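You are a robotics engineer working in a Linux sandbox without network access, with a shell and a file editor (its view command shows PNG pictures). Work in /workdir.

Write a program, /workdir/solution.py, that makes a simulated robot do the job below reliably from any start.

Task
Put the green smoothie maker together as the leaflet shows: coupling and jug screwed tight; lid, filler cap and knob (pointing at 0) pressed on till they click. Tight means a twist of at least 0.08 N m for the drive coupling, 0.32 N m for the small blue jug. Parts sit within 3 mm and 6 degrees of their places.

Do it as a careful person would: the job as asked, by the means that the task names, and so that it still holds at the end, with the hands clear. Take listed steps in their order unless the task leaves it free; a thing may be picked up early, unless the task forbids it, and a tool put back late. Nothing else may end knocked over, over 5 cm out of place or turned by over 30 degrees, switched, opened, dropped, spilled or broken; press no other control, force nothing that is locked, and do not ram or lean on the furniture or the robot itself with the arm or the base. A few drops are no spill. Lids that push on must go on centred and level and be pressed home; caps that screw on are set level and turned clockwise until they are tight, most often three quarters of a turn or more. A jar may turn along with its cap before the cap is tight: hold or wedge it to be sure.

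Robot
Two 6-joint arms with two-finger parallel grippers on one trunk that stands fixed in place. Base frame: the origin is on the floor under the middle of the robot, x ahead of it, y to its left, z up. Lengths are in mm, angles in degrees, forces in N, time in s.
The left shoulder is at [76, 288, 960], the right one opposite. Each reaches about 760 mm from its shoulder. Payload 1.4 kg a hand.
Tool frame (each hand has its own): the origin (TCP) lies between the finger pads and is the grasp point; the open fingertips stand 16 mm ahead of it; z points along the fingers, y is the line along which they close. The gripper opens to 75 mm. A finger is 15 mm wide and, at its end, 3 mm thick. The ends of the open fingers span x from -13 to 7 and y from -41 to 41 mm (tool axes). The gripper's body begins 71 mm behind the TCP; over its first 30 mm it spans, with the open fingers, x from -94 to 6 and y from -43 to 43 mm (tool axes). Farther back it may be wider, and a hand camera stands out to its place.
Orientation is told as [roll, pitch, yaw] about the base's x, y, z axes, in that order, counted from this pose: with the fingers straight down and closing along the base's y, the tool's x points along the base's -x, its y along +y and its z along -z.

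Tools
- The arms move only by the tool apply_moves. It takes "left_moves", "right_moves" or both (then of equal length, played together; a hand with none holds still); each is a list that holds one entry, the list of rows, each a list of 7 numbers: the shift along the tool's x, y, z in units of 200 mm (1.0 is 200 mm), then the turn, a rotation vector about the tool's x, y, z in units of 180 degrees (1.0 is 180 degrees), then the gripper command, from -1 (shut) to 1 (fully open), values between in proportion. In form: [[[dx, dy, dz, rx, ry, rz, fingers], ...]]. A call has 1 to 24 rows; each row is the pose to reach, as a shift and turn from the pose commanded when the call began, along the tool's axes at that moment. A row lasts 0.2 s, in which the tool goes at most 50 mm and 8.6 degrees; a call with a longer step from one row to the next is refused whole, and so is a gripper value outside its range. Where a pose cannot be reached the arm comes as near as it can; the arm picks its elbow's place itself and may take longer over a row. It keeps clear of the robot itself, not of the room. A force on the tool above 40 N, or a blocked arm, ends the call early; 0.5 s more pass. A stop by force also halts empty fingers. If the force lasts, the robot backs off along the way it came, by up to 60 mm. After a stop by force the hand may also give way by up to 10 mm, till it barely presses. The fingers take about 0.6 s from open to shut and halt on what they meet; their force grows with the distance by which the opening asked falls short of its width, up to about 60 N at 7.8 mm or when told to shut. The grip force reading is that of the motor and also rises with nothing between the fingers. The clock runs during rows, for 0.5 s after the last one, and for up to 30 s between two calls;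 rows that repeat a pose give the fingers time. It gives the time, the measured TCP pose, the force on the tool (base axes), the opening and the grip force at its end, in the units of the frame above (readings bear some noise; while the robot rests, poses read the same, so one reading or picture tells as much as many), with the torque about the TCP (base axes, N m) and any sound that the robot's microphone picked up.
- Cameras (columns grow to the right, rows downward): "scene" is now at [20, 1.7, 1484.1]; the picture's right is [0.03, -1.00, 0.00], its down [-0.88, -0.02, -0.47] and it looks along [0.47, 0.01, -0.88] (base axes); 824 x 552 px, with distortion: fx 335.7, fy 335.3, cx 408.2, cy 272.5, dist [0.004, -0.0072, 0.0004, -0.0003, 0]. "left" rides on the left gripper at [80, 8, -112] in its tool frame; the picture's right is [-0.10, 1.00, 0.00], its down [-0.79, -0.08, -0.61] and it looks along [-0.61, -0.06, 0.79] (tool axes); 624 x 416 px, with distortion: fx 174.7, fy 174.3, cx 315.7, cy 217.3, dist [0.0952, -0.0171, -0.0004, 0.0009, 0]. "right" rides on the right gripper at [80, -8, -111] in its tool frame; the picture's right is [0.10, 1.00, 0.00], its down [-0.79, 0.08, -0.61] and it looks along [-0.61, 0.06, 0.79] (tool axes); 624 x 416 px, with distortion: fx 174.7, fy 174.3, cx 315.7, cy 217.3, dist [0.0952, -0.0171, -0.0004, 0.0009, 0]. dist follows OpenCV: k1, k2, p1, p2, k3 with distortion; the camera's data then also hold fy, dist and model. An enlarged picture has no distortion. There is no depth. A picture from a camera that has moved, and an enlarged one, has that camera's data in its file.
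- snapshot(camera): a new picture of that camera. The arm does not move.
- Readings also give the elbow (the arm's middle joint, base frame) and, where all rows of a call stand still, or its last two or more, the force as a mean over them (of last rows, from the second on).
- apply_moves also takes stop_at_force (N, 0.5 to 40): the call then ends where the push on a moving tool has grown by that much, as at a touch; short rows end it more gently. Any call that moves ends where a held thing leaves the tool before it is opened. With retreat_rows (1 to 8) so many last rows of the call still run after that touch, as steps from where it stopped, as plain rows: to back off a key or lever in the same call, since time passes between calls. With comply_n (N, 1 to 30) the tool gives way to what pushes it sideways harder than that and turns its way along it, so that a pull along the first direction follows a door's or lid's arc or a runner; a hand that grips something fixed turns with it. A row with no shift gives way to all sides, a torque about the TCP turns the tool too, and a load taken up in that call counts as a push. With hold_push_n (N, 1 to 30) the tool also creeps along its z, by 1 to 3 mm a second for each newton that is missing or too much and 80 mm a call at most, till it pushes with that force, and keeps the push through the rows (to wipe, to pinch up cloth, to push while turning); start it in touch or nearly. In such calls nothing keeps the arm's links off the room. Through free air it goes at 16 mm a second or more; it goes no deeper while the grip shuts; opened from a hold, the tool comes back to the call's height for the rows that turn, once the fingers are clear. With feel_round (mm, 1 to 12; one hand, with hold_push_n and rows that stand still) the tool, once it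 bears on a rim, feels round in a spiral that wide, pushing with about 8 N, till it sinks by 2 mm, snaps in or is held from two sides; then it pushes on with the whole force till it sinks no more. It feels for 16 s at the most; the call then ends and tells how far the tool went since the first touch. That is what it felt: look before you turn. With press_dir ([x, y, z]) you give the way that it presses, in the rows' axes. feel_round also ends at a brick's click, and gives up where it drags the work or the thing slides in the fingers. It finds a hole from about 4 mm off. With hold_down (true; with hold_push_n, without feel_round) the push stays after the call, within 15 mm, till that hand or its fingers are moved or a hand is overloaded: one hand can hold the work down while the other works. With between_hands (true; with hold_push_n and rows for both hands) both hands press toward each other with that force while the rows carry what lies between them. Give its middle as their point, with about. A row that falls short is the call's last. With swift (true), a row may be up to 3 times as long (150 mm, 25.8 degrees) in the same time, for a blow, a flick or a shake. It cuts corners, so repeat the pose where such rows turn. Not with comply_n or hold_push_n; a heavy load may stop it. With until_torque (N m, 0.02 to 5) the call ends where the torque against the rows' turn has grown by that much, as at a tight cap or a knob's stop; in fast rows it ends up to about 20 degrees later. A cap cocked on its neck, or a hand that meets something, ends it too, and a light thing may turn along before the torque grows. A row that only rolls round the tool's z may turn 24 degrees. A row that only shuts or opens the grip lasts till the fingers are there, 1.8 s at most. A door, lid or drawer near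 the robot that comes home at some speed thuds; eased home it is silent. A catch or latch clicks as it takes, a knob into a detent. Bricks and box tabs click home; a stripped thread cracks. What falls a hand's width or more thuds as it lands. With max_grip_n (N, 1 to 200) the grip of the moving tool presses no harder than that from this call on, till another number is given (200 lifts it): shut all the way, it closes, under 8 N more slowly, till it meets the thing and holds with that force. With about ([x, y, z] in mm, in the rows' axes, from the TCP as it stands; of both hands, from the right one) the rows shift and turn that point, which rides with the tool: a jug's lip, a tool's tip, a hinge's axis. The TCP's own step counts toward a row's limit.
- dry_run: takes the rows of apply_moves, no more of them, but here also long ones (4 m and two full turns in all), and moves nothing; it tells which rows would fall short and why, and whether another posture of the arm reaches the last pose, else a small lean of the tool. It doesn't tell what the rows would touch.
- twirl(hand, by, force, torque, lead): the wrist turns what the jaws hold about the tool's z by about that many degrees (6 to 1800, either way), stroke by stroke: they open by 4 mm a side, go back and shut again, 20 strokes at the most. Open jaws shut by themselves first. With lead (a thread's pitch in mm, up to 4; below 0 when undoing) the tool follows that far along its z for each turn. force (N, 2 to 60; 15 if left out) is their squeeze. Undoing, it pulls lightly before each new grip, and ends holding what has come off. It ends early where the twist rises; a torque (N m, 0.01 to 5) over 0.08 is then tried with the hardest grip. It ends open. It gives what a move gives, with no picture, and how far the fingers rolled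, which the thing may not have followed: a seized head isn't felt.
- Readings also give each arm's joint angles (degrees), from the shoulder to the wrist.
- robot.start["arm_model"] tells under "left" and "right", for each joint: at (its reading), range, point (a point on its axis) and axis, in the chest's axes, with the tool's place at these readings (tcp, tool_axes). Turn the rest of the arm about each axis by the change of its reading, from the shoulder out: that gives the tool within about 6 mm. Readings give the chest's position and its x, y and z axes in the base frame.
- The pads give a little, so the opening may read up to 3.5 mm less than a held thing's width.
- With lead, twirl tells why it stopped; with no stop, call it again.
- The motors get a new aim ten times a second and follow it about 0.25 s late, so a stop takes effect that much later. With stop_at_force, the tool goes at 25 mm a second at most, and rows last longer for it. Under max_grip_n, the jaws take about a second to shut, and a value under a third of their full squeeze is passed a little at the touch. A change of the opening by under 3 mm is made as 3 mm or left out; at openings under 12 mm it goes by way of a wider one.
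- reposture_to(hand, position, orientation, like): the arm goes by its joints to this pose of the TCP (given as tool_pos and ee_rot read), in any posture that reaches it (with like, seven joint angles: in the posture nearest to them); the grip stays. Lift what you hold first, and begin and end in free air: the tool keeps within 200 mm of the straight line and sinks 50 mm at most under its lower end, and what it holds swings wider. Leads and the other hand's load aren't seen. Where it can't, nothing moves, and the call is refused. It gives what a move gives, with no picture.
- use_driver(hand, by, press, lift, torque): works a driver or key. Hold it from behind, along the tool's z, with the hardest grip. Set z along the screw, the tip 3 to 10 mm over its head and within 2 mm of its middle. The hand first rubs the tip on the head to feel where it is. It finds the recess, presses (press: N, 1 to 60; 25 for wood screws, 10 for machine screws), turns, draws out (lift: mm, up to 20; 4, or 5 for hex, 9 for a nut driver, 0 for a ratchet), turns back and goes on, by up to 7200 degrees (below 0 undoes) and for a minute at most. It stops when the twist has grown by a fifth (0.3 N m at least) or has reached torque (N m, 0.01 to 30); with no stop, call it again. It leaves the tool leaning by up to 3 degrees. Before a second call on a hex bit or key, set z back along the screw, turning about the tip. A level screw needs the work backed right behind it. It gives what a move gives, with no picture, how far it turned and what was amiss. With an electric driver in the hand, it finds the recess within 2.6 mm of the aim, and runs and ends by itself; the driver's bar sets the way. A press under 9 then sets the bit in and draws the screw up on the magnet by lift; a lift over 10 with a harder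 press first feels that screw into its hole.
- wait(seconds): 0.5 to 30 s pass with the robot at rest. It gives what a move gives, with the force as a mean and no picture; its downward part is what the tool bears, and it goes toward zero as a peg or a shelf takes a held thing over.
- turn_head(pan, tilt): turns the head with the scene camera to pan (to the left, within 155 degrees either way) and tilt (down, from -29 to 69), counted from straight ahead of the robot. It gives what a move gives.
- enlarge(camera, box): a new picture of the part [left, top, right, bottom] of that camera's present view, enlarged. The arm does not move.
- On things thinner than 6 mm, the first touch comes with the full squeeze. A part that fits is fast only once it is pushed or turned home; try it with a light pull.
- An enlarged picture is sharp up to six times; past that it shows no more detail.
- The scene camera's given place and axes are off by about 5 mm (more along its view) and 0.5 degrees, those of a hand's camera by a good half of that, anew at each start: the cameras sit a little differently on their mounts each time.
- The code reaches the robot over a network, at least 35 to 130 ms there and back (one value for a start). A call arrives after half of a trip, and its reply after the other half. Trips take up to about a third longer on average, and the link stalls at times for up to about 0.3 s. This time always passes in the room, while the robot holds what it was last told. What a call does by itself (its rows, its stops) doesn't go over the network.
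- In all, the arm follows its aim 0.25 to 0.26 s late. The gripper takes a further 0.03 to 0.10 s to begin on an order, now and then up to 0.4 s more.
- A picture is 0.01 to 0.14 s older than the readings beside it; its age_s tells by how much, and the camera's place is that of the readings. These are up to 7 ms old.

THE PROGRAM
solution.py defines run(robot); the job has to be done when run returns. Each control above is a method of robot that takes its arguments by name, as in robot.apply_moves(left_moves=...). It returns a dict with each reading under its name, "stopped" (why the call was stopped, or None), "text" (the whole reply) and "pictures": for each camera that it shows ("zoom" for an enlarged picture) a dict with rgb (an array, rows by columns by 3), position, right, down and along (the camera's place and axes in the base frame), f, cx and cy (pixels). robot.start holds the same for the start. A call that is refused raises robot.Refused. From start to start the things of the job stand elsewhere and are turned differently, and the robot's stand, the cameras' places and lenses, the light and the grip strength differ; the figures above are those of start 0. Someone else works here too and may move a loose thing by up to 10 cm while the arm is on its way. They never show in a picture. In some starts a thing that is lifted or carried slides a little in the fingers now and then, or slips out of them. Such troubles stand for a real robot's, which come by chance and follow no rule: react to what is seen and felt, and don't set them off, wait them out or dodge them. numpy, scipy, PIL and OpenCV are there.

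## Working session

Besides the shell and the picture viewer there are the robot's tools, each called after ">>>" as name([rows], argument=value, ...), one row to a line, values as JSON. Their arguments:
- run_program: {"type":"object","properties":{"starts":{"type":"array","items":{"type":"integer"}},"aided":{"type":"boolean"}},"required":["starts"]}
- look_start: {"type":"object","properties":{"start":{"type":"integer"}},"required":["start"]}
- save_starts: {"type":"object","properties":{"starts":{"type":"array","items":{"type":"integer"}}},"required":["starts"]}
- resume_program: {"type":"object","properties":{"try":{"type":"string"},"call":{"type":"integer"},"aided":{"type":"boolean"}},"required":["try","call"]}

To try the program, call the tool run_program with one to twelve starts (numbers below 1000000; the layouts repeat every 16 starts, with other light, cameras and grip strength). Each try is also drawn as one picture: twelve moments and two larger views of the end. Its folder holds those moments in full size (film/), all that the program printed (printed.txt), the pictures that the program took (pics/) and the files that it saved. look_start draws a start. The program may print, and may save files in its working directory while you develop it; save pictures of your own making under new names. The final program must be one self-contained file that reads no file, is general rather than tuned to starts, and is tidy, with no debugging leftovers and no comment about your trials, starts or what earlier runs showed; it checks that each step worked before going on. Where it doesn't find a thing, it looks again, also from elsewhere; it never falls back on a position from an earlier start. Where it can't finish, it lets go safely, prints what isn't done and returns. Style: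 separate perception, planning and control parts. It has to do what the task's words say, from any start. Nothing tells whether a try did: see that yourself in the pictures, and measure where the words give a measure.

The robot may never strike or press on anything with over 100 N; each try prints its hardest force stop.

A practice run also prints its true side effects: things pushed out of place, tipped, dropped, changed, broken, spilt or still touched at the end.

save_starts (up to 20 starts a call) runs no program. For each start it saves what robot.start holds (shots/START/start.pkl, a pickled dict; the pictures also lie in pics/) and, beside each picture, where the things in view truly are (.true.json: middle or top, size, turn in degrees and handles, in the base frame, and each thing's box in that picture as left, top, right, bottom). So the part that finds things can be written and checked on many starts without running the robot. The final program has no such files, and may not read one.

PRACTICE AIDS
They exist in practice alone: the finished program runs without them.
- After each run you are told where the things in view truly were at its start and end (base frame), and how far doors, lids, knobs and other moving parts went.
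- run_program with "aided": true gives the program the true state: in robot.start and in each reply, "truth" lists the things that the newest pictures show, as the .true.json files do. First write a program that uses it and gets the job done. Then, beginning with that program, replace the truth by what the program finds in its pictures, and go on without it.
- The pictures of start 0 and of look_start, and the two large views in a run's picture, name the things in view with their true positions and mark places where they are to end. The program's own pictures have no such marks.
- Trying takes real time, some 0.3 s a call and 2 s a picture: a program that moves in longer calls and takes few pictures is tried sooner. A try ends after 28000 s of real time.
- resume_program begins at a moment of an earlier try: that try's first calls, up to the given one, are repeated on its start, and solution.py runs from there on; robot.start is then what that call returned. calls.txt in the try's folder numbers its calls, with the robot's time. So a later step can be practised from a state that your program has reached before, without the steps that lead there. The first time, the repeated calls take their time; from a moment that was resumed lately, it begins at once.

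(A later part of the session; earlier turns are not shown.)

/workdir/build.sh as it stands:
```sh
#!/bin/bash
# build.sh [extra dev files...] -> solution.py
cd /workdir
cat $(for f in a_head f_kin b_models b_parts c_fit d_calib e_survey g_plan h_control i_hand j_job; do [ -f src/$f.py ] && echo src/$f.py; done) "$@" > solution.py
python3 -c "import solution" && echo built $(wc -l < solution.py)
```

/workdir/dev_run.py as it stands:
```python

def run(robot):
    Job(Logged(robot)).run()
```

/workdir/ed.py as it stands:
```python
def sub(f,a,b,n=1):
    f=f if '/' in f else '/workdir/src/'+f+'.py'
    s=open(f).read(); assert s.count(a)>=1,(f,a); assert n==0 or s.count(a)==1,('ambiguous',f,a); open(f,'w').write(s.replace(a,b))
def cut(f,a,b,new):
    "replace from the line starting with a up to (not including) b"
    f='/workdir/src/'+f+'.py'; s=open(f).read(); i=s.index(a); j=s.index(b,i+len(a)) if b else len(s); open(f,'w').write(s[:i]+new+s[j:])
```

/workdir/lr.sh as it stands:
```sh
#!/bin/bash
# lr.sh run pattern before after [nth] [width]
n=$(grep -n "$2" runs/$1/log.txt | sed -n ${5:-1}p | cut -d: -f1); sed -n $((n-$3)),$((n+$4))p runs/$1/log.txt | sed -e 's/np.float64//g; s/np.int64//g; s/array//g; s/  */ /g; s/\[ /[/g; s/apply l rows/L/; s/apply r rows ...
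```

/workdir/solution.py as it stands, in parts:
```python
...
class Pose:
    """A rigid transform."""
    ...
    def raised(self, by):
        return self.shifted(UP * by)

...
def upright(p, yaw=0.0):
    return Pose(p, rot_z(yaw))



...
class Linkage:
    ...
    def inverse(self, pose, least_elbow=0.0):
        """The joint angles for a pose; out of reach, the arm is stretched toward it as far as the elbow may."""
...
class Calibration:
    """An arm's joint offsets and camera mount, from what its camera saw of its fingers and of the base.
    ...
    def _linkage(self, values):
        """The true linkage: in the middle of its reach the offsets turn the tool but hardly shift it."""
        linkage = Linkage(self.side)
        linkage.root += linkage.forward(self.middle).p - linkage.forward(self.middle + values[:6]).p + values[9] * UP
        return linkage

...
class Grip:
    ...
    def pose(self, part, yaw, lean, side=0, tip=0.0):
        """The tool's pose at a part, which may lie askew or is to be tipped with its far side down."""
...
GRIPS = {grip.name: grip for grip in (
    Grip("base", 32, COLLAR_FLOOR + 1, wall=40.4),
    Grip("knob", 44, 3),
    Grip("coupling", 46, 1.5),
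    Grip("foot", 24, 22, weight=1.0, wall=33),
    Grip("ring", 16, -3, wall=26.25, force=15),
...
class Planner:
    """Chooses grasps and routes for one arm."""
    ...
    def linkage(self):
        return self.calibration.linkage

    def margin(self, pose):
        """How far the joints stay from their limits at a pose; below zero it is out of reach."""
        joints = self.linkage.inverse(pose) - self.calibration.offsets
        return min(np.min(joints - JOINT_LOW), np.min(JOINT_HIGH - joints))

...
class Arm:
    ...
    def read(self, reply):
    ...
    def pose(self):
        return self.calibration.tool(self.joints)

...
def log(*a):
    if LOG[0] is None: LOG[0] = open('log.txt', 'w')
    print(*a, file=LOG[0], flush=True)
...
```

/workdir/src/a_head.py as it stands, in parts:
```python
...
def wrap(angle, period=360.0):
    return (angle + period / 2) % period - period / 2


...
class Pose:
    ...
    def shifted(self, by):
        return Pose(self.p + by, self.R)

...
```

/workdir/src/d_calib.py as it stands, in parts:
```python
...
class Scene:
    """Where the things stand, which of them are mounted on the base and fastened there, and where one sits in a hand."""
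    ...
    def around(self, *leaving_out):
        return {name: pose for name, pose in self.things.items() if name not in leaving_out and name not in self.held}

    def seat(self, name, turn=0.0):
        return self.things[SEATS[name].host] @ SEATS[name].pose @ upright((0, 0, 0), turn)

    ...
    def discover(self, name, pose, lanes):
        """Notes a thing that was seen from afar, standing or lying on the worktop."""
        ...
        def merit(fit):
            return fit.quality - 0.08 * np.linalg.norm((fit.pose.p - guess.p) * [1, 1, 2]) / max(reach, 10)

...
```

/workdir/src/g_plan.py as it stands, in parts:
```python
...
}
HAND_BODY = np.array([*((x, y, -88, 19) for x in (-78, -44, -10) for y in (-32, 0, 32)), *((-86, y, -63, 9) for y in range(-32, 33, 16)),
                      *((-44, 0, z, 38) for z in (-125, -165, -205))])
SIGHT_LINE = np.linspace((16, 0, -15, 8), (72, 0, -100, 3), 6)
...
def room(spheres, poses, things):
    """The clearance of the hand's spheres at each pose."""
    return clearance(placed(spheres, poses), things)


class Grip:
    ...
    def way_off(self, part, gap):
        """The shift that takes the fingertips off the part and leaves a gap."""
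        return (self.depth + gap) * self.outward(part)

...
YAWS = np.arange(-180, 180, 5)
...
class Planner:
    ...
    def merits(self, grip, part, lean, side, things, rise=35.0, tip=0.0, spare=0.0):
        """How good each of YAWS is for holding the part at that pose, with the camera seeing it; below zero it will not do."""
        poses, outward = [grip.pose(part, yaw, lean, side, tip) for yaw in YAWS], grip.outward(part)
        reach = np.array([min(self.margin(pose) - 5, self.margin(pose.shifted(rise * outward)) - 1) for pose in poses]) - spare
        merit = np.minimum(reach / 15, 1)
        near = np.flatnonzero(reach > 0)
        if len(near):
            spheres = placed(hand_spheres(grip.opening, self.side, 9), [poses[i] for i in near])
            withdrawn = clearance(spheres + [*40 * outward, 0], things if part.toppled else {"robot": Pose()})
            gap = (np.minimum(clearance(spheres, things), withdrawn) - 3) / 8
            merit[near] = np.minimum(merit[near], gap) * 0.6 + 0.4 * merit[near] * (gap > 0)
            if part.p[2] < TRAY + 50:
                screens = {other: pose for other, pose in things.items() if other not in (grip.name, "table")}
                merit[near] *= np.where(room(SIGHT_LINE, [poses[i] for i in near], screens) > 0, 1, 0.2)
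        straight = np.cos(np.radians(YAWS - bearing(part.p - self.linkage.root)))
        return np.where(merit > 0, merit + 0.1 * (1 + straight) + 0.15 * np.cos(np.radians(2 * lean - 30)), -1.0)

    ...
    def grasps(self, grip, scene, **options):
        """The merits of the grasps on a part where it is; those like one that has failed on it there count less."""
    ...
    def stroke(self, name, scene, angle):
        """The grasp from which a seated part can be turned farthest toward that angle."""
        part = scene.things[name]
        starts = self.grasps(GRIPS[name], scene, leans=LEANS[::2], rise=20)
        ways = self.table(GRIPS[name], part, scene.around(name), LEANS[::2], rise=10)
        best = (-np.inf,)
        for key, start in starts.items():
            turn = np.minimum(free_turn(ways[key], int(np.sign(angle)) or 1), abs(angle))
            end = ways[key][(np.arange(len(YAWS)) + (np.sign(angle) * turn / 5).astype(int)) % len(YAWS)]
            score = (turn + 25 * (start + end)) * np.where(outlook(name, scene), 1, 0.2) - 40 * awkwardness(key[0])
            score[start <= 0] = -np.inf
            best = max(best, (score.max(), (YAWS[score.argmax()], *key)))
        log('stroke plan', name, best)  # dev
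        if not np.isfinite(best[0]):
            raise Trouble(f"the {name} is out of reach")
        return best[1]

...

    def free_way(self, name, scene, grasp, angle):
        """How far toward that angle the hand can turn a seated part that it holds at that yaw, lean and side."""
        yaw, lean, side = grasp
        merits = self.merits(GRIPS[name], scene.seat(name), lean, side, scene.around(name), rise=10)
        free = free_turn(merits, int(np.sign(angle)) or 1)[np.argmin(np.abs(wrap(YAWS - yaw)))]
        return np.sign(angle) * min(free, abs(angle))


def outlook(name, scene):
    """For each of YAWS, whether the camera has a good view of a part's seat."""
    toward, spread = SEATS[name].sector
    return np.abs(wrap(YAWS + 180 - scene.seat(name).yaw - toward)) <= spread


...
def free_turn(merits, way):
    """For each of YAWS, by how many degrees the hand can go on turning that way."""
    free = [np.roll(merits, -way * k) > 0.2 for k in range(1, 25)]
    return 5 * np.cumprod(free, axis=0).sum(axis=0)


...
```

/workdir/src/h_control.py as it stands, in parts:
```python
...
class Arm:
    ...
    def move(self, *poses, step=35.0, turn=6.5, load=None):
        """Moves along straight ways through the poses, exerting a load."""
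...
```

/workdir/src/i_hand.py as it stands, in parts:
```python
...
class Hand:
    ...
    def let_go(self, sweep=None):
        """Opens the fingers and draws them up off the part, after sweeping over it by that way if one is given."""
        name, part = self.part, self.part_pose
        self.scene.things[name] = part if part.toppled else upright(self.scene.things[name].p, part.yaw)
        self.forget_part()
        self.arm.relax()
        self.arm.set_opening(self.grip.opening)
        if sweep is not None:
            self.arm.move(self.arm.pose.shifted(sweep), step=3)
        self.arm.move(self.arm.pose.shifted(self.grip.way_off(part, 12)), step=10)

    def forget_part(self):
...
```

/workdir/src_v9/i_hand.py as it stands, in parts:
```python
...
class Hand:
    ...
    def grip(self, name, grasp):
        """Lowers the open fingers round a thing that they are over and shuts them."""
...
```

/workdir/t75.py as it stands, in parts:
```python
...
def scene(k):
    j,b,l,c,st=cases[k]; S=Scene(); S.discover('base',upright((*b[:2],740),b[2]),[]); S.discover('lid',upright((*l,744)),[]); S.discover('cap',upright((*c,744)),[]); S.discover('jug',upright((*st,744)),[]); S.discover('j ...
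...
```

```bash
cd /workdir; sed -n 400,446p runs/053_start229/log.txt | cut -c1-180; sed -n 800,845p runs/053_start229/log.txt | cut -c1-180
```

```text
  #300 t278.7 apply  l rows 1 p[523.7 -88.7 844.7] F[1.2 0.  0.4] T[0.0, 0.03, 0.01] w45.9/0 
  #301 t280.0 apply  l rows 3 p[522.1 -88.7 858.2] F[ 2.8 -1.7  0.5] T[0.01, 0.02, -0.01] w45.9/0 
look base [ 517.1 -102.8  740.5] yaw -178.4 tilt 0.2 q 0.94 moved [ 1.4 -1.3  0.9] true base [516.5 -97.8 740. ] yaw -178.0 tilt 0
look coupling [ 516.7 -102.3  835. ] yaw -14.7 tilt 0.1 q 0.89 moved [-0.2  0.2  2.3] true coupling [516. -98. 834.] yaw -105.0 tilt 0
examine coupling [ 0.2 -0.2  2.3] yaw 163.7 tilt 0.2 coupling [516. -98. 834.] yaw -105.0 tilt 0 base [516.5 -97.8 740. ] yaw -178.0 tilt 0
stroke plan coupling (np.float64(70.22931749584589), (np.int64(-10), np.int64(45), 0))
  #304 t282.8 apply  l rows 8 p[522.2 -91.9 868.7] F[ 3.3 -4.   0.5] T[-0.01, 0.04, -0.05] w45.9/0 
look base [ 515.4 -101.6  740.9] yaw -178.2 tilt 0.3 q 0.92 moved [-1.7  1.2  0.4] true base [516.5 -97.8 740. ] yaw -178.0 tilt 0
  #306 t284.3 apply  l rows 3 p[521.1 -91.8 854.4] F[ 0.3 -0.9 -0.6] T[0.02, 0.04, -0.04] w45.9/0 
  #307 t285.1 apply  l rows 1 p[522.9 -90.2 851.7] F[-1.7  0.9  1.5] T[0.0, 0.0, 0.04] w45.9/0 
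  #308 t285.8 apply  l rows 1 p[521.8 -89.3 846.1] F[-0.7 -0.3 -0.2] T[0.04, -0.01, 0.03] w45.9/0 
  #309 t286.6 apply  l rows 1 p[521.7 -89.8 846.2] F[-0.8  0.9 -1. ] T[-0.01, -0.02, -0.02] w45.9/0 
reach coupling [-0.2 -0.1 -0.6]
  #310 t288.1 apply {'max_grip_n': 200} l rows 1 p[521.6 -89.9 846.5] F[-0.7  1.5 -0.2] T[-0.03, 0.03, -0.03] w28.6/60 
look base [ 514.2 -101.   740.1] yaw -178.5 tilt 0.1 q 0.80 moved [-1.1  0.5 -0.8] true base [516.5 -97.8 740. ] yaw -178.0 tilt 0
  #312 t289.4 apply  l rows 2 p[521.7 -87.9 846.1] F[ 1.8 -3.1  3.5] T[0.0, 0.12, 0.05] w28.6/60 
turn 3 hand -2.1 T 0.07 0 [-1.5  0.2 -0.3] . -98. 834.] yaw -107.0 tilt 0 base -178
  #313 t290.6 apply  l rows 3 p[522.3 -87.3 844.5] F[ 0.5 -1.5  3.6] T[-0.09, 0.12, 0.03] w28.6/60 
turn 11 hand -10.9 T 0.04 0 [-1.1  0.5 -0.5] . -98. 834.] yaw -116.0 tilt 0 base -178
  #314 t291.8 apply  l rows 3 p[522.4 -87.  843. ] F[-2.5  0.3  3.9] T[-0.09, 0.07, -0.01] w28.6/60 
turn 19 hand -18.9 T -0.00 0 [-1.3  0.6 -0.8] . -98. 834.] yaw -124.0 tilt 0 base -178
  #315 t293.0 apply  l rows 3 p[522.7 -87.2 842.1] F[-0.6  1.3  2.9] T[-0.12, 0.16, 0.05] w28.6/60 
turn 27 hand -26.7 T 0.05 0 [-1.3  0.4 -1. ] . -98. 834.] yaw -132.0 tilt 0 base -178
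  #316 t294.1 apply  l rows 3 p[523.8 -87.4 841.5] F[-0.7  2.3  0.3] T[-0.35, 0.32, 0.1] w28.6/60 
turn 35 hand -34.7 T 0.09 0 [-0.7  0.2 -1.2] . -98. 834.] yaw -140.0 tilt 0 base -178
  #317 t295.3 apply  l rows 3 p[524.5 -87.9 841.2] F[-2.6  2.3  1.8] T[-0.13, 0.06, 0.04] w28.6/60 
turn 43 hand -42.6 T 0.04 0 [-0.5 -0.1 -1.5] . -98. 834.] yaw -148.0 tilt 0 base -178
  #318 t296.5 apply  l rows 3 p[525.2 -88.  841. ] F[-1.3  0.6  1.3] T[-0.14, 0.2, 0.01] w28.6/60 
turn 51 hand -50.6 T 0.01 0 [-0.2  0.1 -1.8] . -98. 834.] yaw -156.0 tilt 0 base -178
  #319 t297.7 apply  l rows 3 p[526.1 -88.7 841.5] F[-1.   0.9  1.1] T[-0.04, 0.12, 0.04] w28.6/60 
turn 59 hand -58.2 T 0.04 0 [ 0.2 -0.4 -1.6] . -98. 834.] yaw -164.0 tilt 0 base -178
  #320 t299.0 apply  l rows 3 p[528.5 -89.9 843. ] F[ 2.6 -2.1  4.3] T[0.12, 0.09, 0.02] w28.6/60 
turn 67 hand -66.5 T 0.01 0 [ 2.1 -1.1 -0.9] . -98. 834.] yaw -173.0 tilt 0 base -178
  #321 t299.9 apply  l rows 2 p[524.3 -87.4 832.7] F[ 4.7 -2.7  3.8] T[0.13, 0.28, 0.05] w28.4/59 
turn 70 hand -69.4 T 0.03 0 [ -2.7   1.8 -12.2] . -98. 834.] yaw -176.0 tilt 0 base -178
  #322 t300.7 apply  l rows 1 p[530.2 -93.8 843.6] F[ 2.9 -1.2  2.5] T[-0.02, 0.16, 0.0] w28.4/60 
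  #323 t301.7 apply  l rows 1 p[529.5 -92.7 838.9] F[-0.8  1.3  2.3] T[-0.02, -0.06, 0.01] w45.5/0 
  #324 t303.1 apply  l rows 3 p[521.6 -86.4 841.6] F[ 1.4 -2.1 -0.7] T[0.03, -0.01, -0.04] w45.5/0 
stroke plan coupling (np.float64(66.91681830942976), (np.int64(-10), np.int64(45), 0))
  #325 t308.0 apply  l rows 20 p[513.  -92.7 871.2] F[-1.1  0.7 -0.6] T[0.0, 0.0, -0.05] w44.6/0 
look base [515.4 -98.  740.4] yaw -166.1 tilt 0.2 q 0.76 moved [1.2 3.1 0.3] true base [516.6 -93.7 740. ] yaw -141.0 tilt 0
  #327 t310.2 apply  l rows 1 p[523.8 -85.2 867.4] F[-1.5  1.8 -0.1] T[-0.01, 0.01, 0.0] w44.6/0 
look base [514.4 -97.2 739.7] yaw -166.1 tilt 0.0 q 0.78 moved [-1.   0.8 -0.7] true base [516.6 -93.7 740. ] yaw -141.0 tilt 0
  #329 t311.7 apply  l rows 3 p[522.2 -87.5 852. ] F[0.5 0.3 0.7] T[-0.02, 0.05, -0.02] w44.6/0 
  #330 t312.5 apply  l rows 1 p[521.  -84.8 846.2] F[-0.6  2.  -0.1] T[-0.02, -0.04, 0.03] w44.6/0 
  #331 t313.3 apply  l rows 1 p[521.4 -84.  845.8] F[-2.7  3.6 -0.2] T[-0.04, -0.03, -0.01] w44.6/0 
reach coupling [0.1 1.2 0.2]
reach foot [ 0.4 -0.2  0.3]
  #576 t581.1 apply {'max_grip_n': 200} l rows 1 p[634.2 197.  775.7] F[-1.3  1.2  0.4] T[-0.01, -0.03, 0.05] w4.0/60 
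look foot [619.  225.9 741.7] yaw 56.9 tilt 1.6 q 0.84 moved [1.9 0.4 0.5] true foot [618. 227. 744.] yaw 58.0 tilt 1
  #578 t582.8 apply  l rows 3 p[636.  196.3 800.2] F[ 1.5 -0.8 -2. ] T[-0.04, -0.01, 0.01] w4.0/61 
held foot [620.8 225.4 765.6] yaw 56.7 tilt 1.6 q 0.84 moved [ 0.  -0.  -0.1] true foot [620. 226. 767.] yaw 58.0 tilt 1
  #580 t584.2 apply  l rows 24 p[644.6 192.8 868.3] F[ 0.  1. -2.] T[0.01, 0.03, -0.05] w0.0/46 stopped in row 4 (left hand): the held thing left the tool; the commanded pose is no
  #581 t585.0 repos {'hand': 'left', 'position': [644.6, 192.8, 868.3], 'orientation': [8.2, -42.5, 24.0], 'like': [17.1, 64.3, 0.0, 37.3, 49.0, 123.2, 35.3]} l rows 0 p[644.3 192.
TROUBLE foot stopped in row 4 (left hand): the held thing left the tool
  #582 t586.0 apply  l rows 1 p[645.  193.3 867.6] F[ 0.4 -0.4  0.2] T[-0.02, -0.02, -0.01] w23.9/0 
  #583 t590.2 apply  l rows 18 p[ 228.   416.1 1000.8] F[0.8 0.4 0.8] T[-0.03, 0.0, -0.02] w23.9/0 
  #584 t591.0 repos {'hand': 'left', 'position': [228.0, 416.1, 1000.8], 'orientation': [-0.1, 5.1, -1.8], 'like': [-26.8, -2.6, 0.0, 103.5, 83.6, 92.3, -28.5]} l rows 0 p[ 228.1  
  #585 t591.8 repos {'hand': 'right', 'position': [227.3, -431.5, 1000.7], 'orientation': [-0.5, -1.1, -3.2], 'like': [-32.5, -5.7, 0.0, 105.1, 79.4, 89.9, -29.2]} r rows 0 p[ 227.
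  #586 t592.9 turn_ {'pan': 0, 'tilt': 57} 
find base [515.9 -95.7] [524.9 -94.6 740.4] yaw -144.7 tilt 0.2 q 0.95 true base [516.7 -91.1 740. ] yaw -144.0 tilt 0
find jug [ 572.4 -446.3] [ 572.4 -446.2  743.4] yaw -87.4 tilt 0.3 q 0.87 true jug [ 563.2 -439.5  744. ] yaw -88.0 tilt 0
find lid [ 476.  -333.3] [ 476.  -333.3  745.8] yaw 0.1 tilt 0.1 q 0.96 true lid [ 470. -330.  744.] yaw -88.0 tilt 0
find cap [ 457.3 -499.2] [ 457.4 -499.2  743.8] yaw 0.1 tilt 0.1 q 0.97 true cap [ 450. -494.  744.] yaw -88.0 tilt 0
find ring [586.4  76.4] [586.5  76.4 753.5] yaw 0.0 tilt 0.1 q 0.92 true ring [578.  80. 752.] yaw -90.0 tilt 0
lanes ring [(0, 15)]
find foot [630.6 223.7] [633.1 192.9 746. ] yaw 74.4 tilt 0.6 q 0.53 true foot [623. 195. 742.] yaw 73.0 tilt 7
find foot [ 176. -462.] [ 128.4 -464.6  744.6] yaw 15.6 tilt 0.1 q 0.00 true foot [623. 195. 742.] yaw 73.0 tilt 7
find foot [623. 189.] [633.2 192.9 745.8] yaw 74.3 tilt 0.6 q 0.52 true foot [623. 195. 742.] yaw 73.0 tilt 7
find foot [179. 450.] [131.  458.6 744.9] yaw -8.8 tilt 0.1 q 0.00 true foot [623. 195. 742.] yaw 73.0 tilt 7
find foot [845. 234.] [933.9 217.1 743.5] yaw -6.0 tilt 0.2 q 0.00 true foot [623. 195. 742.] yaw 73.0 tilt 7
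  #600 t606.8 apply  r rows 20 p[ 522.1 -131.9  894. ] F[-3.2 -1.3 -0.1] T[0.03, -0.02, 0.0] w32.2/0 
look base [519.1 -90.5 739. ] yaw -144.8 tilt 0.3 q 0.96 moved [-5.8  4.1 -1. ] true base [516.7 -91.1 740. ] yaw -144.0 tilt 0
  #602 t608.2 apply  r rows 1 p[ 518.4 -129.   864. ] F[1.1 0.1 1.1] T[0.02, 0.06, 0.03] w32.2/0 
look base [518.4 -90.3 739.3] yaw -144.8 tilt 0.3 q 0.95 moved [-0.8  0.2  0.3] true base [516.7 -91.1 740. ] yaw -144.0 tilt 0
  #604 t609.4 apply  r rows 2 p[ 517.8 -128.   853.6] F[0.7 0.1 0.7] T[-0.03, 0.02, 0.04] w32.2/0 
  #605 t610.2 apply  r rows 1 p[ 518.1 -129.5  850.1] F[-0.1 -0.2  0.2] T[-0.01, 0.07, 0.02] w32.2/0 
  #606 t610.9 apply  r rows 1 p[ 519.5 -129.4  850.5] F[ 0.   0.1 -0.7] T[0.02, 0.04, 0.01] w32.2/0 
  #607 t611.7 apply  r rows 1 p[ 518.4 -128.9  850.6] F[-0.4 -1.2  0.8] T[0.03, -0.05, 0.02] w32.2/0 
reach base [-1.   0.2  0.3]
  #608 t612.9 apply {'max_grip_n': 200} r rows 1 p[ 518.2 -128.9  850.5] F[-0.3 -0.8  0.2] T[-0.05, -0.07, 0.21] w9.5/60 
look base [518.1 -90.4 739.9] yaw -144.8 tilt 0.2 q 0.95 moved [-0.3 -0.1  0.6] true base [517.1 -91.6 740. ] yaw -145.0 tilt 0
  #610 t615.5 apply  r rows 9 p[ 487.9 -108.9  850.4] F[11.6  1.7  4.2] T[-0.4, -0.34, -0.43] w9.5/60 
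  #611 t616.5 apply  r rows 2 p[ 490.5 -109.9  849.9] F[-3.4 -1.4  0.3] T[-0.15, -0.45, -0.08] w9.5/60 
  #612 t617.4 apply  r rows 1 p[ 489.9 -108.5  850.3] F[-0.8 -0.4  0.7] T[0.01, -0.03, -0.02] w32.6/0 
  #613 t618.6 apply  r rows 3 p[ 489.9 -108.6  871.3] F[-0.4  0.7 -0.3] T[0.0, -0.02, 0.02] w32.6/0 
  #614 t621.4 apply  r rows 11 p[ 453.7 -112.4  918. ] F[ 0.3  0.8 -1. ] T[0.04, 0.0, -0.01] w74.9/0 
look base [477.6 -73.5 740.5] yaw -123.0 tilt 0.1 q 0.92 moved [ 6.  -1.   0.6] true base [476.3 -75.2 740. ] yaw -123.0 tilt 0
cal [-0.   0.2  0.6 -0.1  0.1 -3.1  0.1 -0.2 -0.   1.1] [477.2 -73.2 740. ] yaw -122.8 tilt 0.0 [0.5 1.2 0.6 1.3 2.  0.7]
  #616 t627.0 apply  r rows 23 p[438.5 -61.7 921.9] F[-1.7 -0.8 -1.2] T[0.02, 0.0, 0.01] w74.9/0 
look base [477.8 -73.4 739.8] yaw -123.1 tilt 0.1 q 0.96 moved [ 0.5 -0.2 -0.2] true base [476.3 -75.2 740. ] yaw -123.0 tilt 0
cal [ 0.   0.2  0.6 -0.1  0.1 -3.1  0.1 -0.2  0.   1.1] [477.4 -73.2 740. ] yaw -123.0 tilt 0.0 [0.5 1.2 0.5 1.2 2.  0.8 0.5]
  #618 t631.9 apply  r rows 20 p[ 228.2 -431.4  999.3] F[1.4 0.6 0.6] T[-0.01, 0.01, -0.03] w74.9/0 
```

```bash
cd /workdir; sed -n 79,96p runs/053_start240/log.txt | cut -c1-180; sed -n 180,194p runs/053_start240/log.txt | cut -c1-180;  sed -n 349,362p runs/053_start240/log.txt | cut -c1-180; ls runs/053_start240/dbg | grep knob | sort -n | head -30 | tr '\n' ' '
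```

```text
plan stop knob [272. 186. 744.] 2.0837806941438695 (np.int64(5), np.int64(-40), 0) -85
  #71 t80.8 apply  l rows 16 p[193.1 158.7 798.2] F[0.6 0.5 0.7] T[-0.01, 0.0, -0.03] w43.9/0 
look knob [177.7 159.9 749.5] yaw 63.9 tilt 0.6 q 0.94 moved [-3.1 -1.   5.5] true knob [183. 162. 744.] yaw 65.0 tilt 0
  #73 t81.8 apply  l rows 1 p[178.7 158.3 781.6] F[-1.1  1.2  0.8] T[0.01, 0.01, 0.0] w43.9/0 
look knob [177.3 160.  748.7] yaw 64.1 tilt 0.4 q 0.94 moved [-0.4  0.2 -0.9] true knob [183. 162. 744.] yaw 65.0 tilt 0
  #75 t83.0 apply  l rows 3 p[180.8 155.8 765. ] F[-0.3  1.7  5.5] T[-0.14, -0.57, 0.22] w43.9/0 
  #76 t83.8 apply  l rows 1 p[181.1 156.3 764.9] F[-1.   1.3  5.4] T[-0.14, -0.5, 0.15] w43.9/0 
  #77 t84.6 apply  l rows 1 p[180.3 155.2 765.4] F[-0.4  2.   8.1] T[-0.25, -0.93, 0.26] w43.9/0 
  #78 t85.3 apply  l rows 1 p[180.5 156.  765.2] F[ 0.4  3.  12.9] T[-0.31, -1.29, 0.29] w43.9/0 
  #79 t86.1 apply  l rows 1 p[180.8 155.3 767.6] F[0.  0.1 0.2] T[-0.01, -0.06, -0.03] w43.9/0 
  #80 t86.9 apply  l rows 1 p[180.4 155.  765.8] F[1.9 0.5 1.2] T[-0.11, -0.21, 0.09] w43.9/0 
  #81 t87.6 apply  l rows 1 p[180.6 155.3 765.2] F[-0.2 -0.3  4. ] T[-0.08, -0.4, 0.07] w43.9/0 
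  #82 t88.4 apply  l rows 1 p[180.4 156.  765.5] F[0.3 0.5 8.9] T[-0.25, -0.9, 0.16] w43.9/0 
  #83 t89.1 apply  l rows 1 p[180.1 155.2 765.3] F[-0.1  2.  12.4] T[-0.31, -1.24, 0.28] w43.9/0 
  #84 t89.9 apply  l rows 1 p[180.6 155.  767.6] F[-0.2  0.2  0.3] T[0.01, 0.0, -0.01] w43.9/0 
reach knob [ 0.7 -1.8  8.4]
TROUBLE knob the fingers do not get down to the knob
  #85 t93.9 apply  l rows 17 p[ 229.3  441.6 1001.3] F[ 1.  -0.3  0.4] T[0.02, -0.04, 0.01] w43.9/0 
plan stop knob [272. 186. 744.] 1.9719157427498977 (np.int64(0), np.int64(-15), 0) -45
  #175 t141.1 apply  l rows 19 p[182.9 156.7 806.9] F[ 1.1  1.1 -0.2] T[0.0, 0.02, 0.02] w43.9/0 
look knob [180.5 160.1 742. ] yaw 60.7 tilt 0.1 q 0.35 moved [-0.2 -0.2 -2. ] true knob [183. 162. 744.] yaw 65.0 tilt 0
  #177 t142.5 apply  l rows 3 p[182.5 156.7 806.8] F[1.1 0.6 1.2] T[0.04, -0.01, -0.02] w43.9/0 
look knob [206.6 117.8 742.6] yaw 63.6 tilt 3.6 q 0.75 moved [ 25.8 -42.5  -1.4] true knob [183. 162. 744.] yaw 65.0 tilt 0
plan stop knob [248. 150. 744.] 2.8625453536275995 (np.int64(15), np.int64(-20), 0) -55
plan stop knob [248. 174. 744.] 2.8530794883046244 (np.int64(15), np.int64(-20), 0) -60
plan stop knob [272. 162. 744.] 2.8488296644608506 (np.int64(20), np.int64(-20), 0) -30
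plan stop knob [248. 198. 744.] 2.83996853227982 (np.int64(15), np.int64(-20), 0) -70
plan stop knob [272. 186. 744.] 2.862385095708613 (np.int64(15), np.int64(-20), 0) -45
  #179 t148.0 apply  l rows 5 p[214.  116.2 805.9] F[-1.4  0.5  1. ] T[0.02, -0.01, 0.01] w43.9/0 
look knob [206.8 117.6 742.8] yaw 62.9 tilt 3.4 q 0.28 moved [ 0.2 -0.2  0.2] true knob [183. 162. 744.] yaw 65.0 tilt 0
  #181 t149.5 apply  l rows 3 p[214.1 116.2 805.9] F[-1.3  0.  -0.1] T[-0.01, -0.03, -0.04] w43.9/0 
look knob [206.7 117.9 743.7] yaw 64.2 tilt 3.0 q 0.29 moved [0.1 0.1 1.1] true knob [183. 162. 744.] yaw 65.0 tilt 0
TROUBLE knob the knob is not where it was
plan stop knob [272. 186. 744.] 1.7298343676831447 (np.int64(0), np.int64(-25), 0) -70
  #339 t264.0 apply  l rows 18 p[187.6 157.1 803.9] F[0.2 0.3 0.4] T[-0.03, -0.02, 0.0] w43.9/0 
look knob [178.7 160.  746. ] yaw 66.4 tilt 0.0 q 0.88 moved [-1.9 -0.6  2. ] true knob [183. 162. 744.] yaw 65.0 tilt 0
  #341 t264.8 apply  l rows 1 p[178.8 154.8 782.4] F[ 0.5  0.6 -0.2] T[0.0, 0.02, 0.02] w43.9/0 
look knob [178.2 159.9 747.5] yaw 66.4 tilt 0.2 q 0.91 moved [-0.4 -0.1  1.4] true knob [183. 162. 744.] yaw 65.0 tilt 0
  #343 t266.1 apply  l rows 3 p[177.1 154.7 765. ] F[ 0.  -0.2  0.7] T[-0.03, -0.01, -0.04] w43.9/0 
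  #344 t266.9 apply  l rows 1 p[178.1 154.7 762.7] F[0.2 0.3 0.4] T[0.07, 0.0, -0.02] w43.9/0 
  #345 t267.6 apply  l rows 1 p[178.3 154.2 762.1] F[-0.4  1.1  0.9] T[0.03, -0.02, -0.01] w43.9/0 
  #346 t268.4 apply  l rows 1 p[178.9 153.3 762. ] F[-0.1  1.2  0.7] T[-0.01, 0.01, -0.02] w43.9/0 
  #347 t269.2 apply  l rows 1 p[178.6 153.4 762.4] F[0.5 0.4 0.1] T[-0.02, 0.01, 0.0] w43.9/0 
reach knob [-0.7  0.3  0.8]
  #348 t270.1 apply {'max_grip_n': 200} l rows 1 p[178.7 153.6 762.4] F[-1.1  0.  -1. ] T[0.01, 0.01, 0.05] w30.2/60 
look knob [179.1 159.9 746.5] yaw 62.8 tilt 4.1 q 0.72 moved [ 0.9  0.  -1. ] true knob [183. 162. 744.] yaw 65.0 tilt 0
  #350 t271.6 apply  l rows 3 p[181.1 152.6 789.1] F[-0.4  0.6 -1.1] T[-0.02, 0.01, -0.04] w30.2/60 
008_findknob.jpg 008_findknob.pkl 009_findknob.jpg 009_findknob.pkl 010_findknob.jpg 010_findknob.pkl 011_findknob.jpg 011_findknob.pkl 012_findknob.jpg 012_findknob.pkl 013_findknob.jpg 013_findknob.pkl 014_findknob.jpg 014_findknob.pkl 015_findknob.jpg 015_findknob.pkl 026_findknob.jpg 026_findknob.pkl 034_findknob.jpg 034_findknob.pkl 035_findknob.jpg 035_findknob.pkl 036_findknob.jpg 036_findknob.pkl 037_findknob.jpg 037_findknob.pkl 038_findknob.jpg 038_findknob.pkl 039_findknob.jpg 039_findknob.pkl 
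```

```bash
cd /workdir; grep -n "^cal" runs/053_start229/log.txt | cut -c1-140 | sed -n '5p;10p'; sed -n 3,8p runs/053_start229/log.txt | cut -c1-100;  cat > t84.py <<'EOF'
from solution import *
import glob,json,re
np.set_printoptions(precision=1,suppress=True,linewidth=200)
L=open('runs/053_start229/log.txt').read().split('\n')
side=None; vals={}
for l in L[:400]:
    m=re.match(r'\s+#\d+ t\S+ apply.* ([lr]) rows',l)
    if m: side=m[1]
    if l.startswith('cal'): vals[side]=np.array(re.findall(r'\[(.*?)\]',l)[0].split(),float)
print(vals)
c=Calibration(1,Pose()); c.values=vals['l']; c.linkage=c._linkage(c.values); pl=Planner(c)
part=upright([514.2,-101,832.3])
for yaw in range(-10,-100,-10):
    p=GRIPS['coupling'].pose(part,yaw,45)
    print(yaw,c.linkage.inverse(p)-c.offsets,'%.1f'%pl.margin(p),'%.1f'%pl.margin(p.raised(10)),'%.1f'%pl.margin(p.raised(22)))
EOF
python3 t84.py; sed -n 318,326p runs/053_start229/calls.txt | cut -c1-300
```

```text
29:cal [-0.1  0.2  0.6 -0.1  0.1 -3.1  0.1 -0.2 -0.   1.2] [518.2 -96.4 740. ] yaw -178.3 tilt 0.0 [0.4 1.2 0.5 1.2 2.1]
46:cal [ 0.1  1.5 -0.9 -5.3 -2.2 -1.7  0.1  0.   0.  -0.8] [ 515. -101.  740.] yaw -178.7 tilt 0.0 [0.7 1.2 0.4 1.7 1.2]
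  #1 t1.4 apply  l rows 4 p[ 229.5  431.6 1002.4] F[1.7 0.8 1.6] T[0.04, 0.0, 0.0] w75.1/0 
  #2 t4.4 apply  r rows 12 p[ 229.9 -430.8 1000.8] F[ 0.7 -0.8  0.5] T[-0.02, -0.02, -0.03] w75.1/0 
  #3 t5.7 turn_ {'pan': 0, 'tilt': 57} 
find base [440. -93.] [ 524.  -101.4  740.6] yaw -178.3 tilt 0.2 q 0.99 true base [516.5 -97.8 740. 
find jug [ 623. -495.] [ 572.4 -446.2  743.4] yaw -87.5 tilt 0.3 q 0.88 true jug [ 563.2 -439.5  744
find lid [ 473. -336.] [ 476.  -333.3  745.8] yaw 0.1 tilt 0.2 q 0.97 true lid [ 470. -330.  744.] y
{'r': array([-0.1,  0.2,  0.6, -0.1,  0.1, -3.1,  0.1, -0.2, -0. ,  1.2]), 'l': array([ 0.1,  1.5, -0.9, -5.3, -2.2, -1.7,  0.1,  0. ,  0. , -0.8])}
-10 [-45.6  61.7  48.4  35.4  26.5 -25.1] 20.4 19.0 16.9
-20 [-44.2  58.   56.3  28.   19.  -15.8] 28.3 27.1 25.5
-30 [-42.6  56.   60.5  23.9  11.   -7.2] 32.5 31.4 29.9
-40 [-40.9  55.3  61.9  22.4   2.7   1.2] 33.9 32.9 31.5
-50 [-39.2  55.8  60.8  23.5  -5.5   9.5] 32.8 31.8 30.3
-60 [-37.5  57.6  57.   27.3 -13.6  18.1] 29.0 27.9 26.3
-70 [-36.   61.1  49.7  34.2 -21.1  27.2] 21.7 20.3 18.3
-80 [-34.8  67.9  35.7  46.  -28.   37.3] 7.7 5.2 1.4
-90 [-33.8  78.1  14.7  63.  -33.9  48.4] -13.3 -13.3 -13.3
318 296.5 s apply_moves
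319 297.7 s apply_moves
320 299.0 s apply_moves
321 299.9 s apply_moves
322 300.7 s apply_moves
323 301.7 s apply_moves
324 303.1 s apply_moves
325 308.0 s apply_moves
326 308.1 s enlarge
```

```bash
cd /workdir; cat > solution.py <<'EOF'
def run(robot):
    t=robot.start["text"]
    print("\n".join(l for l in t.splitlines() if "right" not in l and "chest" not in l)[:900])
EOF
```

```text
(no output)
```

>>> resume_program(try="053_start229", call=324)

```text
start 229: the program ran to its end; ended at 303 s after 0 calls; force stops 0; side effects: none; picture: runs/054_start229/film.png
truly, at the start (base frame, mm): green motor base middle [481.0, -99.0, 792.0], turned -88.0 degrees; jug foot middle [617.0, 226.0, 760.0], turned 60.0 degrees; sealing ring middle [578.0, 80.0, 754.0], turned -90.0 degrees; speed knob middle [512.0, 155.0, 753.0], turned 109.0 degrees; drive coupling middle [483.0, 80.0, 750.0], turned -90.0 degrees; small blue jug middle [564.0, -461.0, 819.0], turned 92.0 degrees; small black lid middle [470.0, -330.0, 759.0], turned -88.0 degrees; yellow filler cap middle [450.0, -494.0, 758.0], turned -88.0 degrees; baking tray middle [517.0, -406.0, 746.0], turned -88.0 degrees
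truly, at the end (base frame, mm): green motor base middle [481.0, -99.0, 792.0], turned -88.0 degrees; jug foot middle [617.0, 226.0, 760.0], turned 60.0 degrees; sealing ring middle [578.0, 80.0, 754.0], turned -90.0 degrees; speed knob middle [422.0, -101.0, 783.0], turned -88.0 degrees; drive coupling middle [516.0, -98.0, 840.0], turned -176.0 degrees; small blue jug middle [564.0, -461.0, 819.0], turned 92.0 degrees; small black lid middle [470.0, -330.0, 759.0], turned -88.0 degrees; yellow filler cap middle [450.0, -494.0, 758.0], turned -88.0 degrees; baking tray middle [538.0, 140.0, 746.0], turned -90.0 degrees; baking tray middle [517.0, -406.0, 746.0], turned -88.0 degrees; leaflet middle [875.0, 129.0, 873.0], turned -91.0 degrees
time: 303.1
left_tool_pos: [521.6, -86.0, 841.6]
left_ee_rot: [-4.3, -37.9, -76.8]
left_wrist_force: [2.7, -0.7, 0.6]
left_torque: [0.04, 0.03, 0.0]
left_grip_width: 45.5
left_gripper_force: 0.1
left_joint angles: [34.7, 74.0, 0.0, 22.3, 56.4, 62.2, -36.6]
left_elbow: [284.8, 143.9, 1033.0]
left joints allow a turn about the tool's z of: [80.0, 0.0]
head pan, tilt: [0.1, 57.0]
```

>>> resume_program(try="053_start229", call=321)

```text
start 229: the program ran to its end; ended at 300 s after 0 calls; force stops 0; side effects: mini coupling is still touched; picture: runs/055_start229/film.png
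truly, at the start (base frame, mm): green motor base middle [481.0, -99.0, 792.0], turned -88.0 degrees; jug foot middle [617.0, 226.0, 760.0], turned 60.0 degrees; sealing ring middle [578.0, 80.0, 754.0], turned -90.0 degrees; speed knob middle [512.0, 155.0, 753.0], turned 109.0 degrees; drive coupling middle [483.0, 80.0, 750.0], turned -90.0 degrees; small blue jug middle [564.0, -461.0, 819.0], turned 92.0 degrees; small black lid middle [470.0, -330.0, 759.0], turned -88.0 degrees; yellow filler cap middle [450.0, -494.0, 758.0], turned -88.0 degrees; baking tray middle [517.0, -406.0, 746.0], turned -88.0 degrees
truly, at the end (base frame, mm): green motor base middle [481.0, -99.0, 792.0], turned -88.0 degrees; jug foot middle [617.0, 226.0, 760.0], turned 60.0 degrees; sealing ring middle [578.0, 80.0, 754.0], turned -90.0 degrees; speed knob middle [422.0, -101.0, 783.0], turned -88.0 degrees; drive coupling middle [516.0, -98.0, 840.0], turned -176.0 degrees; small blue jug middle [564.0, -461.0, 819.0], turned 92.0 degrees; small black lid middle [470.0, -330.0, 759.0], turned -88.0 degrees; yellow filler cap middle [450.0, -494.0, 758.0], turned -88.0 degrees; baking tray middle [538.0, 140.0, 746.0], turned -90.0 degrees; baking tray middle [517.0, -406.0, 746.0], turned -88.0 degrees; leaflet middle [875.0, 129.0, 873.0], turned -91.0 degrees
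time: 299.9
left_tool_pos: [524.2, -87.1, 833.1]
left_ee_rot: [-2.8, -38.9, -77.7]
left_wrist_force: [4.7, -1.7, 4.4]
left_torque: [0.14, 0.3, 0.03]
left_grip_width: 28.4
left_gripper_force: 59.4
left_joint angles: [34.7, 70.5, 0.0, 31.7, 49.1, 62.4, -36.7]
left_elbow: [280.8, 146.9, 1048.0]
left joints allow a turn about the tool's z of: [80.0, -10.0]
head pan, tilt: [0.1, 57.0]
```

```bash
cd /workdir; cat > /tmp/e.py <<'EOF'
from ed import *
sub('g_plan','*((-86, y, -63, 9) for y in range(-32, 33, 16)),','*((-84, y, -59, 9) for y in range(-36, 37, 12)),')
sub('g_plan','''                merit[near] *= np.where(room(SIGHT_LINE, [poses[i] for i in near], screens) > 0, 1, 0.2)
''','''                merit[near] *= np.interp(room(SIGHT_LINE, [poses[i] for i in near], screens), [-20, -1, 0], [0.02, 0.45, 1])
''')
sub('g_plan','''LEANS[::2], rise=10)
''','''LEANS[::2], rise=10, spare=7)
''')
cut('g_plan','    def free_way(','''

def outlook''','''    def free_way(self, name, scene, grasp, angle):
        """How far toward that angle the hand can turn a seated part in that grasp; only short turns may go near the limits."""
        yaw, lean, side = grasp

        def free(spare):
            merits = self.merits(GRIPS[name], scene.seat(name), lean, side, scene.around(name), rise=10, spare=spare)
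            return free_turn(merits, int(np.sign(angle)) or 1)[np.argmin(np.abs(wrap(YAWS - yaw)))]

        return np.sign(angle) * min(max(free(7), min(free(0), 25)), abs(angle))
''')
sub('i_hand','''        self.arm.move(self.arm.pose.shifted(self.grip.way_off(part, 12)), step=10)
''','''        clear = self.arm.pose.shifted(self.grip.way_off(part, 12))
        for _ in range(3):
            self.arm.move(clear, step=10)
            if self.arm.pose.p[2] > clear.p[2] - 8:
                break
''')
EOF
python3 /tmp/e.py; ./build.sh harness.py dev_run.py
cat > t83.py <<'EOF'
from t59 import *
np.set_printoptions(precision=2,suppress=True,linewidth=200)
S=Scene()
for nm,p,yaw in (('base',(454.4,-1.1,740),-146),('ring',(352,182,752),-45),('foot',(306,281,744),83),('coupling',(283,113,744),0)):
    S.discover(nm,upright(p,yaw),[])
pl=Planner(Calibration(1,Pose()))
for kp in ((183,162,744),(180.8,160.9,744),(177.5,160,744)):
  S.discover('knob',upright(kp,65),[]); print(kp)
  T=pl.grasps(GRIPS['knob'],S)
  for k,m in T.items():
    if m.max()>0: print(k[0],'sight %.1f'%room(SIGHT_LINE,[GRIPS['knob'].pose(S.things['knob'],0,k[0])],{'robot':Pose()})[0],[(int(YAWS[i]),float(round(m[i],2))) for i in np.flatnonzero(m>0)])
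EOF
python3 t83.py
```

```text
built 2455
(183, 162, 744)
-35 sight 2.1 [(5, 0.62), (10, 0.62)]
-30 sight -2.6 [(-10, 0.38), (-5, 0.44), (0, 0.49), (5, 0.43), (10, 0.35)]
-25 sight -10.4 [(-10, 0.32), (-5, 0.35), (0, 0.39), (5, 0.34), (10, 0.29)]
-20 sight -18.0 [(-10, 0.26), (-5, 0.27), (0, 0.27), (5, 0.25), (10, 0.23)]
-15 sight -22.1 [(-5, 0.26), (0, 0.26), (5, 0.24)]
-10 sight -25.8 [(0, 0.28)]
-5 sight -29.4 [(0, 0.29)]
(180.8, 160.9, 744)
-30 sight -4.8 [(-5, 0.35), (0, 0.41), (5, 0.34)]
-25 sight -12.6 [(-5, 0.29), (0, 0.31), (5, 0.27)]
-20 sight -19.6 [(-5, 0.24), (0, 0.24), (5, 0.22)]
-15 sight -22.3 [(0, 0.25)]
-10 sight -28.0 [(0, 0.27)]
(177.5, 160, 744)
-30 sight -8.1 [(0, 0.28)]
```

```bash
cd /workdir; ./lr.sh 053_start239 "TROUBLE lid" 22 0 1 170; echo; ./lr.sh 053_start229 "TROUBLE ring" 19 0 1 170; echo;  ./lr.sh 053_start223 "TROUBLE jug" 12 0 1 170; grep "^plan" runs/053_start239/log.txt | tail -3;  grep "^plan ring" runs/053_start229/log.txt; grep "^plan.*jug" runs/053_start223/log.txt
```

```text
 #749 t821.5 R 1 p[628.3 -125.6 791.7] F[0.5 0.7 0.7] w71.9/0 
look lid [629.4 -119.4 743.1] yaw 0.1 tilt 0.5 q 0.89 moved [1.4 1.4 0.5] true lid [625. -120. 744.] yaw -64.0 tilt 0
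 #751 t822.8 R 3 p[629.3 -126. 776.1] F[-1.4 0.1 0.9] w71.9/0 
 #752 t823.7 R 1 p[628.1 -123.3 771.6] F[0.4 0.4 0.6] w71.9/0 
 #753 t824.4 R 1 p[629.4 -124.2 770.7] F[-4.1 -0.8 -0.2] w71.9/0 
 #754 t825.2 R 1 p[628.3 -124.1 770.7] F[0.6 0. 0.1] w71.9/0 
 #755 t825.9 R 1 p[627.9 -124.1 770.4] F[-0.9 -0.7 0. ] w71.9/0 
reach lid [-0. 0.1 0.6]
 #756 t827.4 apply {'max_grip_n': 200} r rows 1 p[628.1 -124.1 770.5] F[-0.3 0.4 1.1] w49.9/55 
look lid [628.2 -119.9 742.9] yaw 0.1 tilt 0.2 q 0.81 moved [-1.3 -0.5 -0.2] true lid [625. -121. 744.] yaw -64.0 tilt 0
 #758 t828.8 R 3 p[628.9 -124.9 794.6] F[1. 0.3 -1.1] w49.9/54 
held lid [628.7 -119.5 766.7] yaw 0.2 tilt 0.2 q 0.83 moved [0. -0. -0.] true lid [625. -121. 767.] yaw -63.0 tilt 0
 #760 t833.5 R 20 p[448.6 -27.1 1045.4] F[0.2 -0.1 -0.5] w49.9/55 
 #762 t834.4 R 1 p[448.6 -27.1 1045.3] F[-0.1 -1.2 -1.3] w49.9/54 
align [80.2 -7.5 -111.9] [-1.2 0.2 0.5]
look jug [456.5 -9.2 864.1] yaw 78.8 tilt 0.1 q 0.72 moved [2.3 7. 7.5] true jug [447.7 -11.6 856. ] yaw 55.0 tilt 0
held lid [448.6 -17.4 1018.4] yaw 20.3 tilt 1.8 q 0.83 moved [0.1 0.1 -0. ] true lid [442. -17. 1014.] yaw -43.0 tilt 2
 #764 t838.1 R 8 p[458.3 -22.2 1058.8] F[1.2 0.2 -0.1] w49.9/55 
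look jug [444.7 -13.9 840.7] yaw 88.7 tilt 0.8 q 0.66 moved [-11.8 -4.7 -23.4] true jug [447.7 -11.6 856. ] yaw 55.0 tilt 0
 #766 t840.6 R 3 p[458.6 -22. 1056.7] F[0.3 0.4 -0.6] w49.9/54 
look jug [458.7 -5.8 861.7] yaw 2.5 tilt 0.2 q 0.77 moved [2.2 3.4 -2.4] true jug [447.7 -11.6 856. ] yaw 55.0 tilt 0
held lid [456.8 -9.9 1028.7] yaw 45.4 tilt 1.1 q 0.90 moved [-0.1 -0. -0. ] true lid [446. -14. 1022.] yaw -18.0 tilt 1
TROUBLE lid the seat of the lid is out of reach

DONE foot
plan ring 1.0506528234568537 ((-15), (30), 1) -1.536939266940152
 #660 t680.5 L 18 p[579.1 114.2 788.9] F[-3.3 2.1 0.3] w16.0/0 
look ring [576.3 79.9 749. ] yaw 0.0 tilt 0.3 q 0.84 moved [-10.3 3.6 -2. ] true ring [577. 82. 752.] yaw -91.0 tilt 0
 #662 t681.7 L 1 p[586.8 111.1 773.5] F[1.3 0. 0.4] w16.0/0 
look ring [574.7 80.5 748.9] yaw 0.0 tilt 0.2 q 0.84 moved [-1.5 0.6 -0.1] true ring [577. 82. 752.] yaw -91.0 tilt 0
 #664 t682.9 L 2 p[584.2 112.1 762.9] F[1. 0.4 0.5] w16.0/0 
 #665 t683.7 L 1 p[583.5 111.6 761.1] F[-1.1 1.7 0.7] w16.0/0 
 #666 t684.4 L 1 p[584.8 112.5 758.1] F[-1. 0.7 0.9] w16.0/0 
 #667 t685.2 L 1 p[584.7 112.2 758.3] F[0.1 -0.2 -0.7] w16.0/0 
reach ring [0.5 0.7 0.2]
 #668 t686.4 apply {'max_grip_n': 15} l rows 1 p[584.8 112.4 758.3] F[0.3 -0.6 1. ] w6.8/11 
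look ring [577.7 80.7 749.1] yaw 0.0 tilt 0.7 q 0.84 moved [3. 0.2 0.3] true ring [580. 83. 752.] yaw -86.0 tilt 1
 #670 t687.8 L 3 p[585. 112.4 779.6] F[1.2 -0.2 -1.7] w6.8/11 
held ring [578.1 80.5 770.6] yaw -0.1 tilt 0.7 q 0.84 moved [-0.1 0. 0. ] true ring [579. 83. 773.] yaw -86.0 tilt 1
 #672 t691.5 L 14 p[497.7 -50.6 899.8] F[2.2 -2.3 0. ] w6.8/12 
 #674 t692.4 L 1 p[499. -51.4 902.6] F[1.1 -1. -0.1] w6.8/11 
look base [483.5 -82.8 743.4] yaw -123.5 tilt 0.1 q 0.87 moved [8.8 -3.6 3.1] true base [476.3 -75.2 740. ] yaw -123.0 tilt 0
held ring [473.9 -79.5 887.8] yaw -35.2 tilt 9.4 q 0.77 moved [-0.2 0.2 0.1] true ring [466. -72. 878.] yaw -121.0 tilt 10
TROUBLE ring the seat of the ring is out of reach

find cap [684.9 -287.9] [685. -287.9 742.5] yaw 2.3 tilt 0.1 q 0.98 true cap [675. -278. 744.] yaw -64.0 tilt 0
plan stop jug [767.6 -192. 744. ] -inf ((-180), (-45), -1) -180
plan stop jug [332. 102. 744.] -1.9180072798814565 ((-10), (65), -1) 65
plan stop jug [296. 126. 744.] -1.9180071861730337 ((-10), (65), -1) 70
plan stop jug [296. 186. 744.] -1.917997107948447 ((-10), (65), -1) 70
 #493 t547.2 R 19 p[742.1 -236.8 921.8] F[-1.6 0.5 -0.5] w40.0/0 
look jug [765.1 -187.4 742.8] yaw -63.9 tilt 0.3 q 0.87 moved [-2.5 4.6 -1.2] true jug [755.6 -181.7 744. ] yaw -64.0 tilt 0
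 #495 t548.4 R 1 p[754.2 -239.5 894.3] F[-3.6 0.3 -0.4] w40.0/0 
 #497 t549.2 R 1 p[758.4 -239.1 904.7] F[1.5 0.6 -0.5] w40.0/0 
look jug [765.7 -186.4 746.6] yaw -63.3 tilt 0.9 q 0.61 moved [0.5 1. 3.8] true jug [755.6 -181.7 744. ] yaw -64.0 tilt 0
 #499 t551.1 R 3 p[758.4 -239.3 904.4] F[2.1 0. 0.4] w40.0/0 
look jug [782.7 -186.3 746.1] yaw -65.4 tilt 2.0 q 0.79 moved [17.6 1.1 3.3] true jug [755.6 -181.7 744. ] yaw -64.0 tilt 0
TROUBLE jug the jug is out of reach
plan lid 0.9931312036247826 (np.int64(15), np.int64(40), 0) 17.610798905560927
plan cap 0.9931577537462528 (np.int64(0), np.int64(40), 0) 32.42020785965087
plan cap 0.9931220148201907 (np.int64(0), np.int64(40), 0) 32.42820302282419
plan ring 1.0506528234568537 (np.int64(-15), np.int64(30), 1) -1.536939266940152
plan ring 1.0383668012182308 (np.int64(-15), np.int64(35), -1) 7.758072448341437
plan jug -inf (np.int64(-180), np.int64(-45), -1) 175.70514235868927
plan stop jug [ 767.6 -192.   744. ] -inf (np.int64(-180), np.int64(-45), -1) -180
plan stop jug [332. 102. 744.] -1.9180072798814565 (np.int64(-10), np.int64(65), -1) 65
plan stop jug [296. 126. 744.] -1.9180071861730337 (np.int64(-10), np.int64(65), -1) 70
plan stop jug [296. 186. 744.] -1.917997107948447 (np.int64(-10), np.int64(65), -1) 70
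plan jug -inf (np.int64(-180), np.int64(-45), -1) 176.15699256449284
plan stop jug [ 767.6 -192.   744. ] -inf (np.int64(-180), np.int64(-45), -1) -180
plan stop jug [332. 102. 744.] -1.9217209256785384 (np.int64(25), np.int64(65), 1) 35
plan stop jug [296. 126. 744.] -1.9220463024026029 (np.int64(25), np.int64(65), 1) 50
plan stop jug [296. 186. 744.] -1.9218913539541005 (np.int64(25), np.int64(65), 1) 50
plan jug 1.5333482882843952 (np.int64(-35), np.int64(30), -1) 26.009285997822218
```

```bash
cd /workdir; rm -rf src_v11; cp -r src src_v11; ./build.sh harness.py dev_run.py
```

```text
built 2455
```

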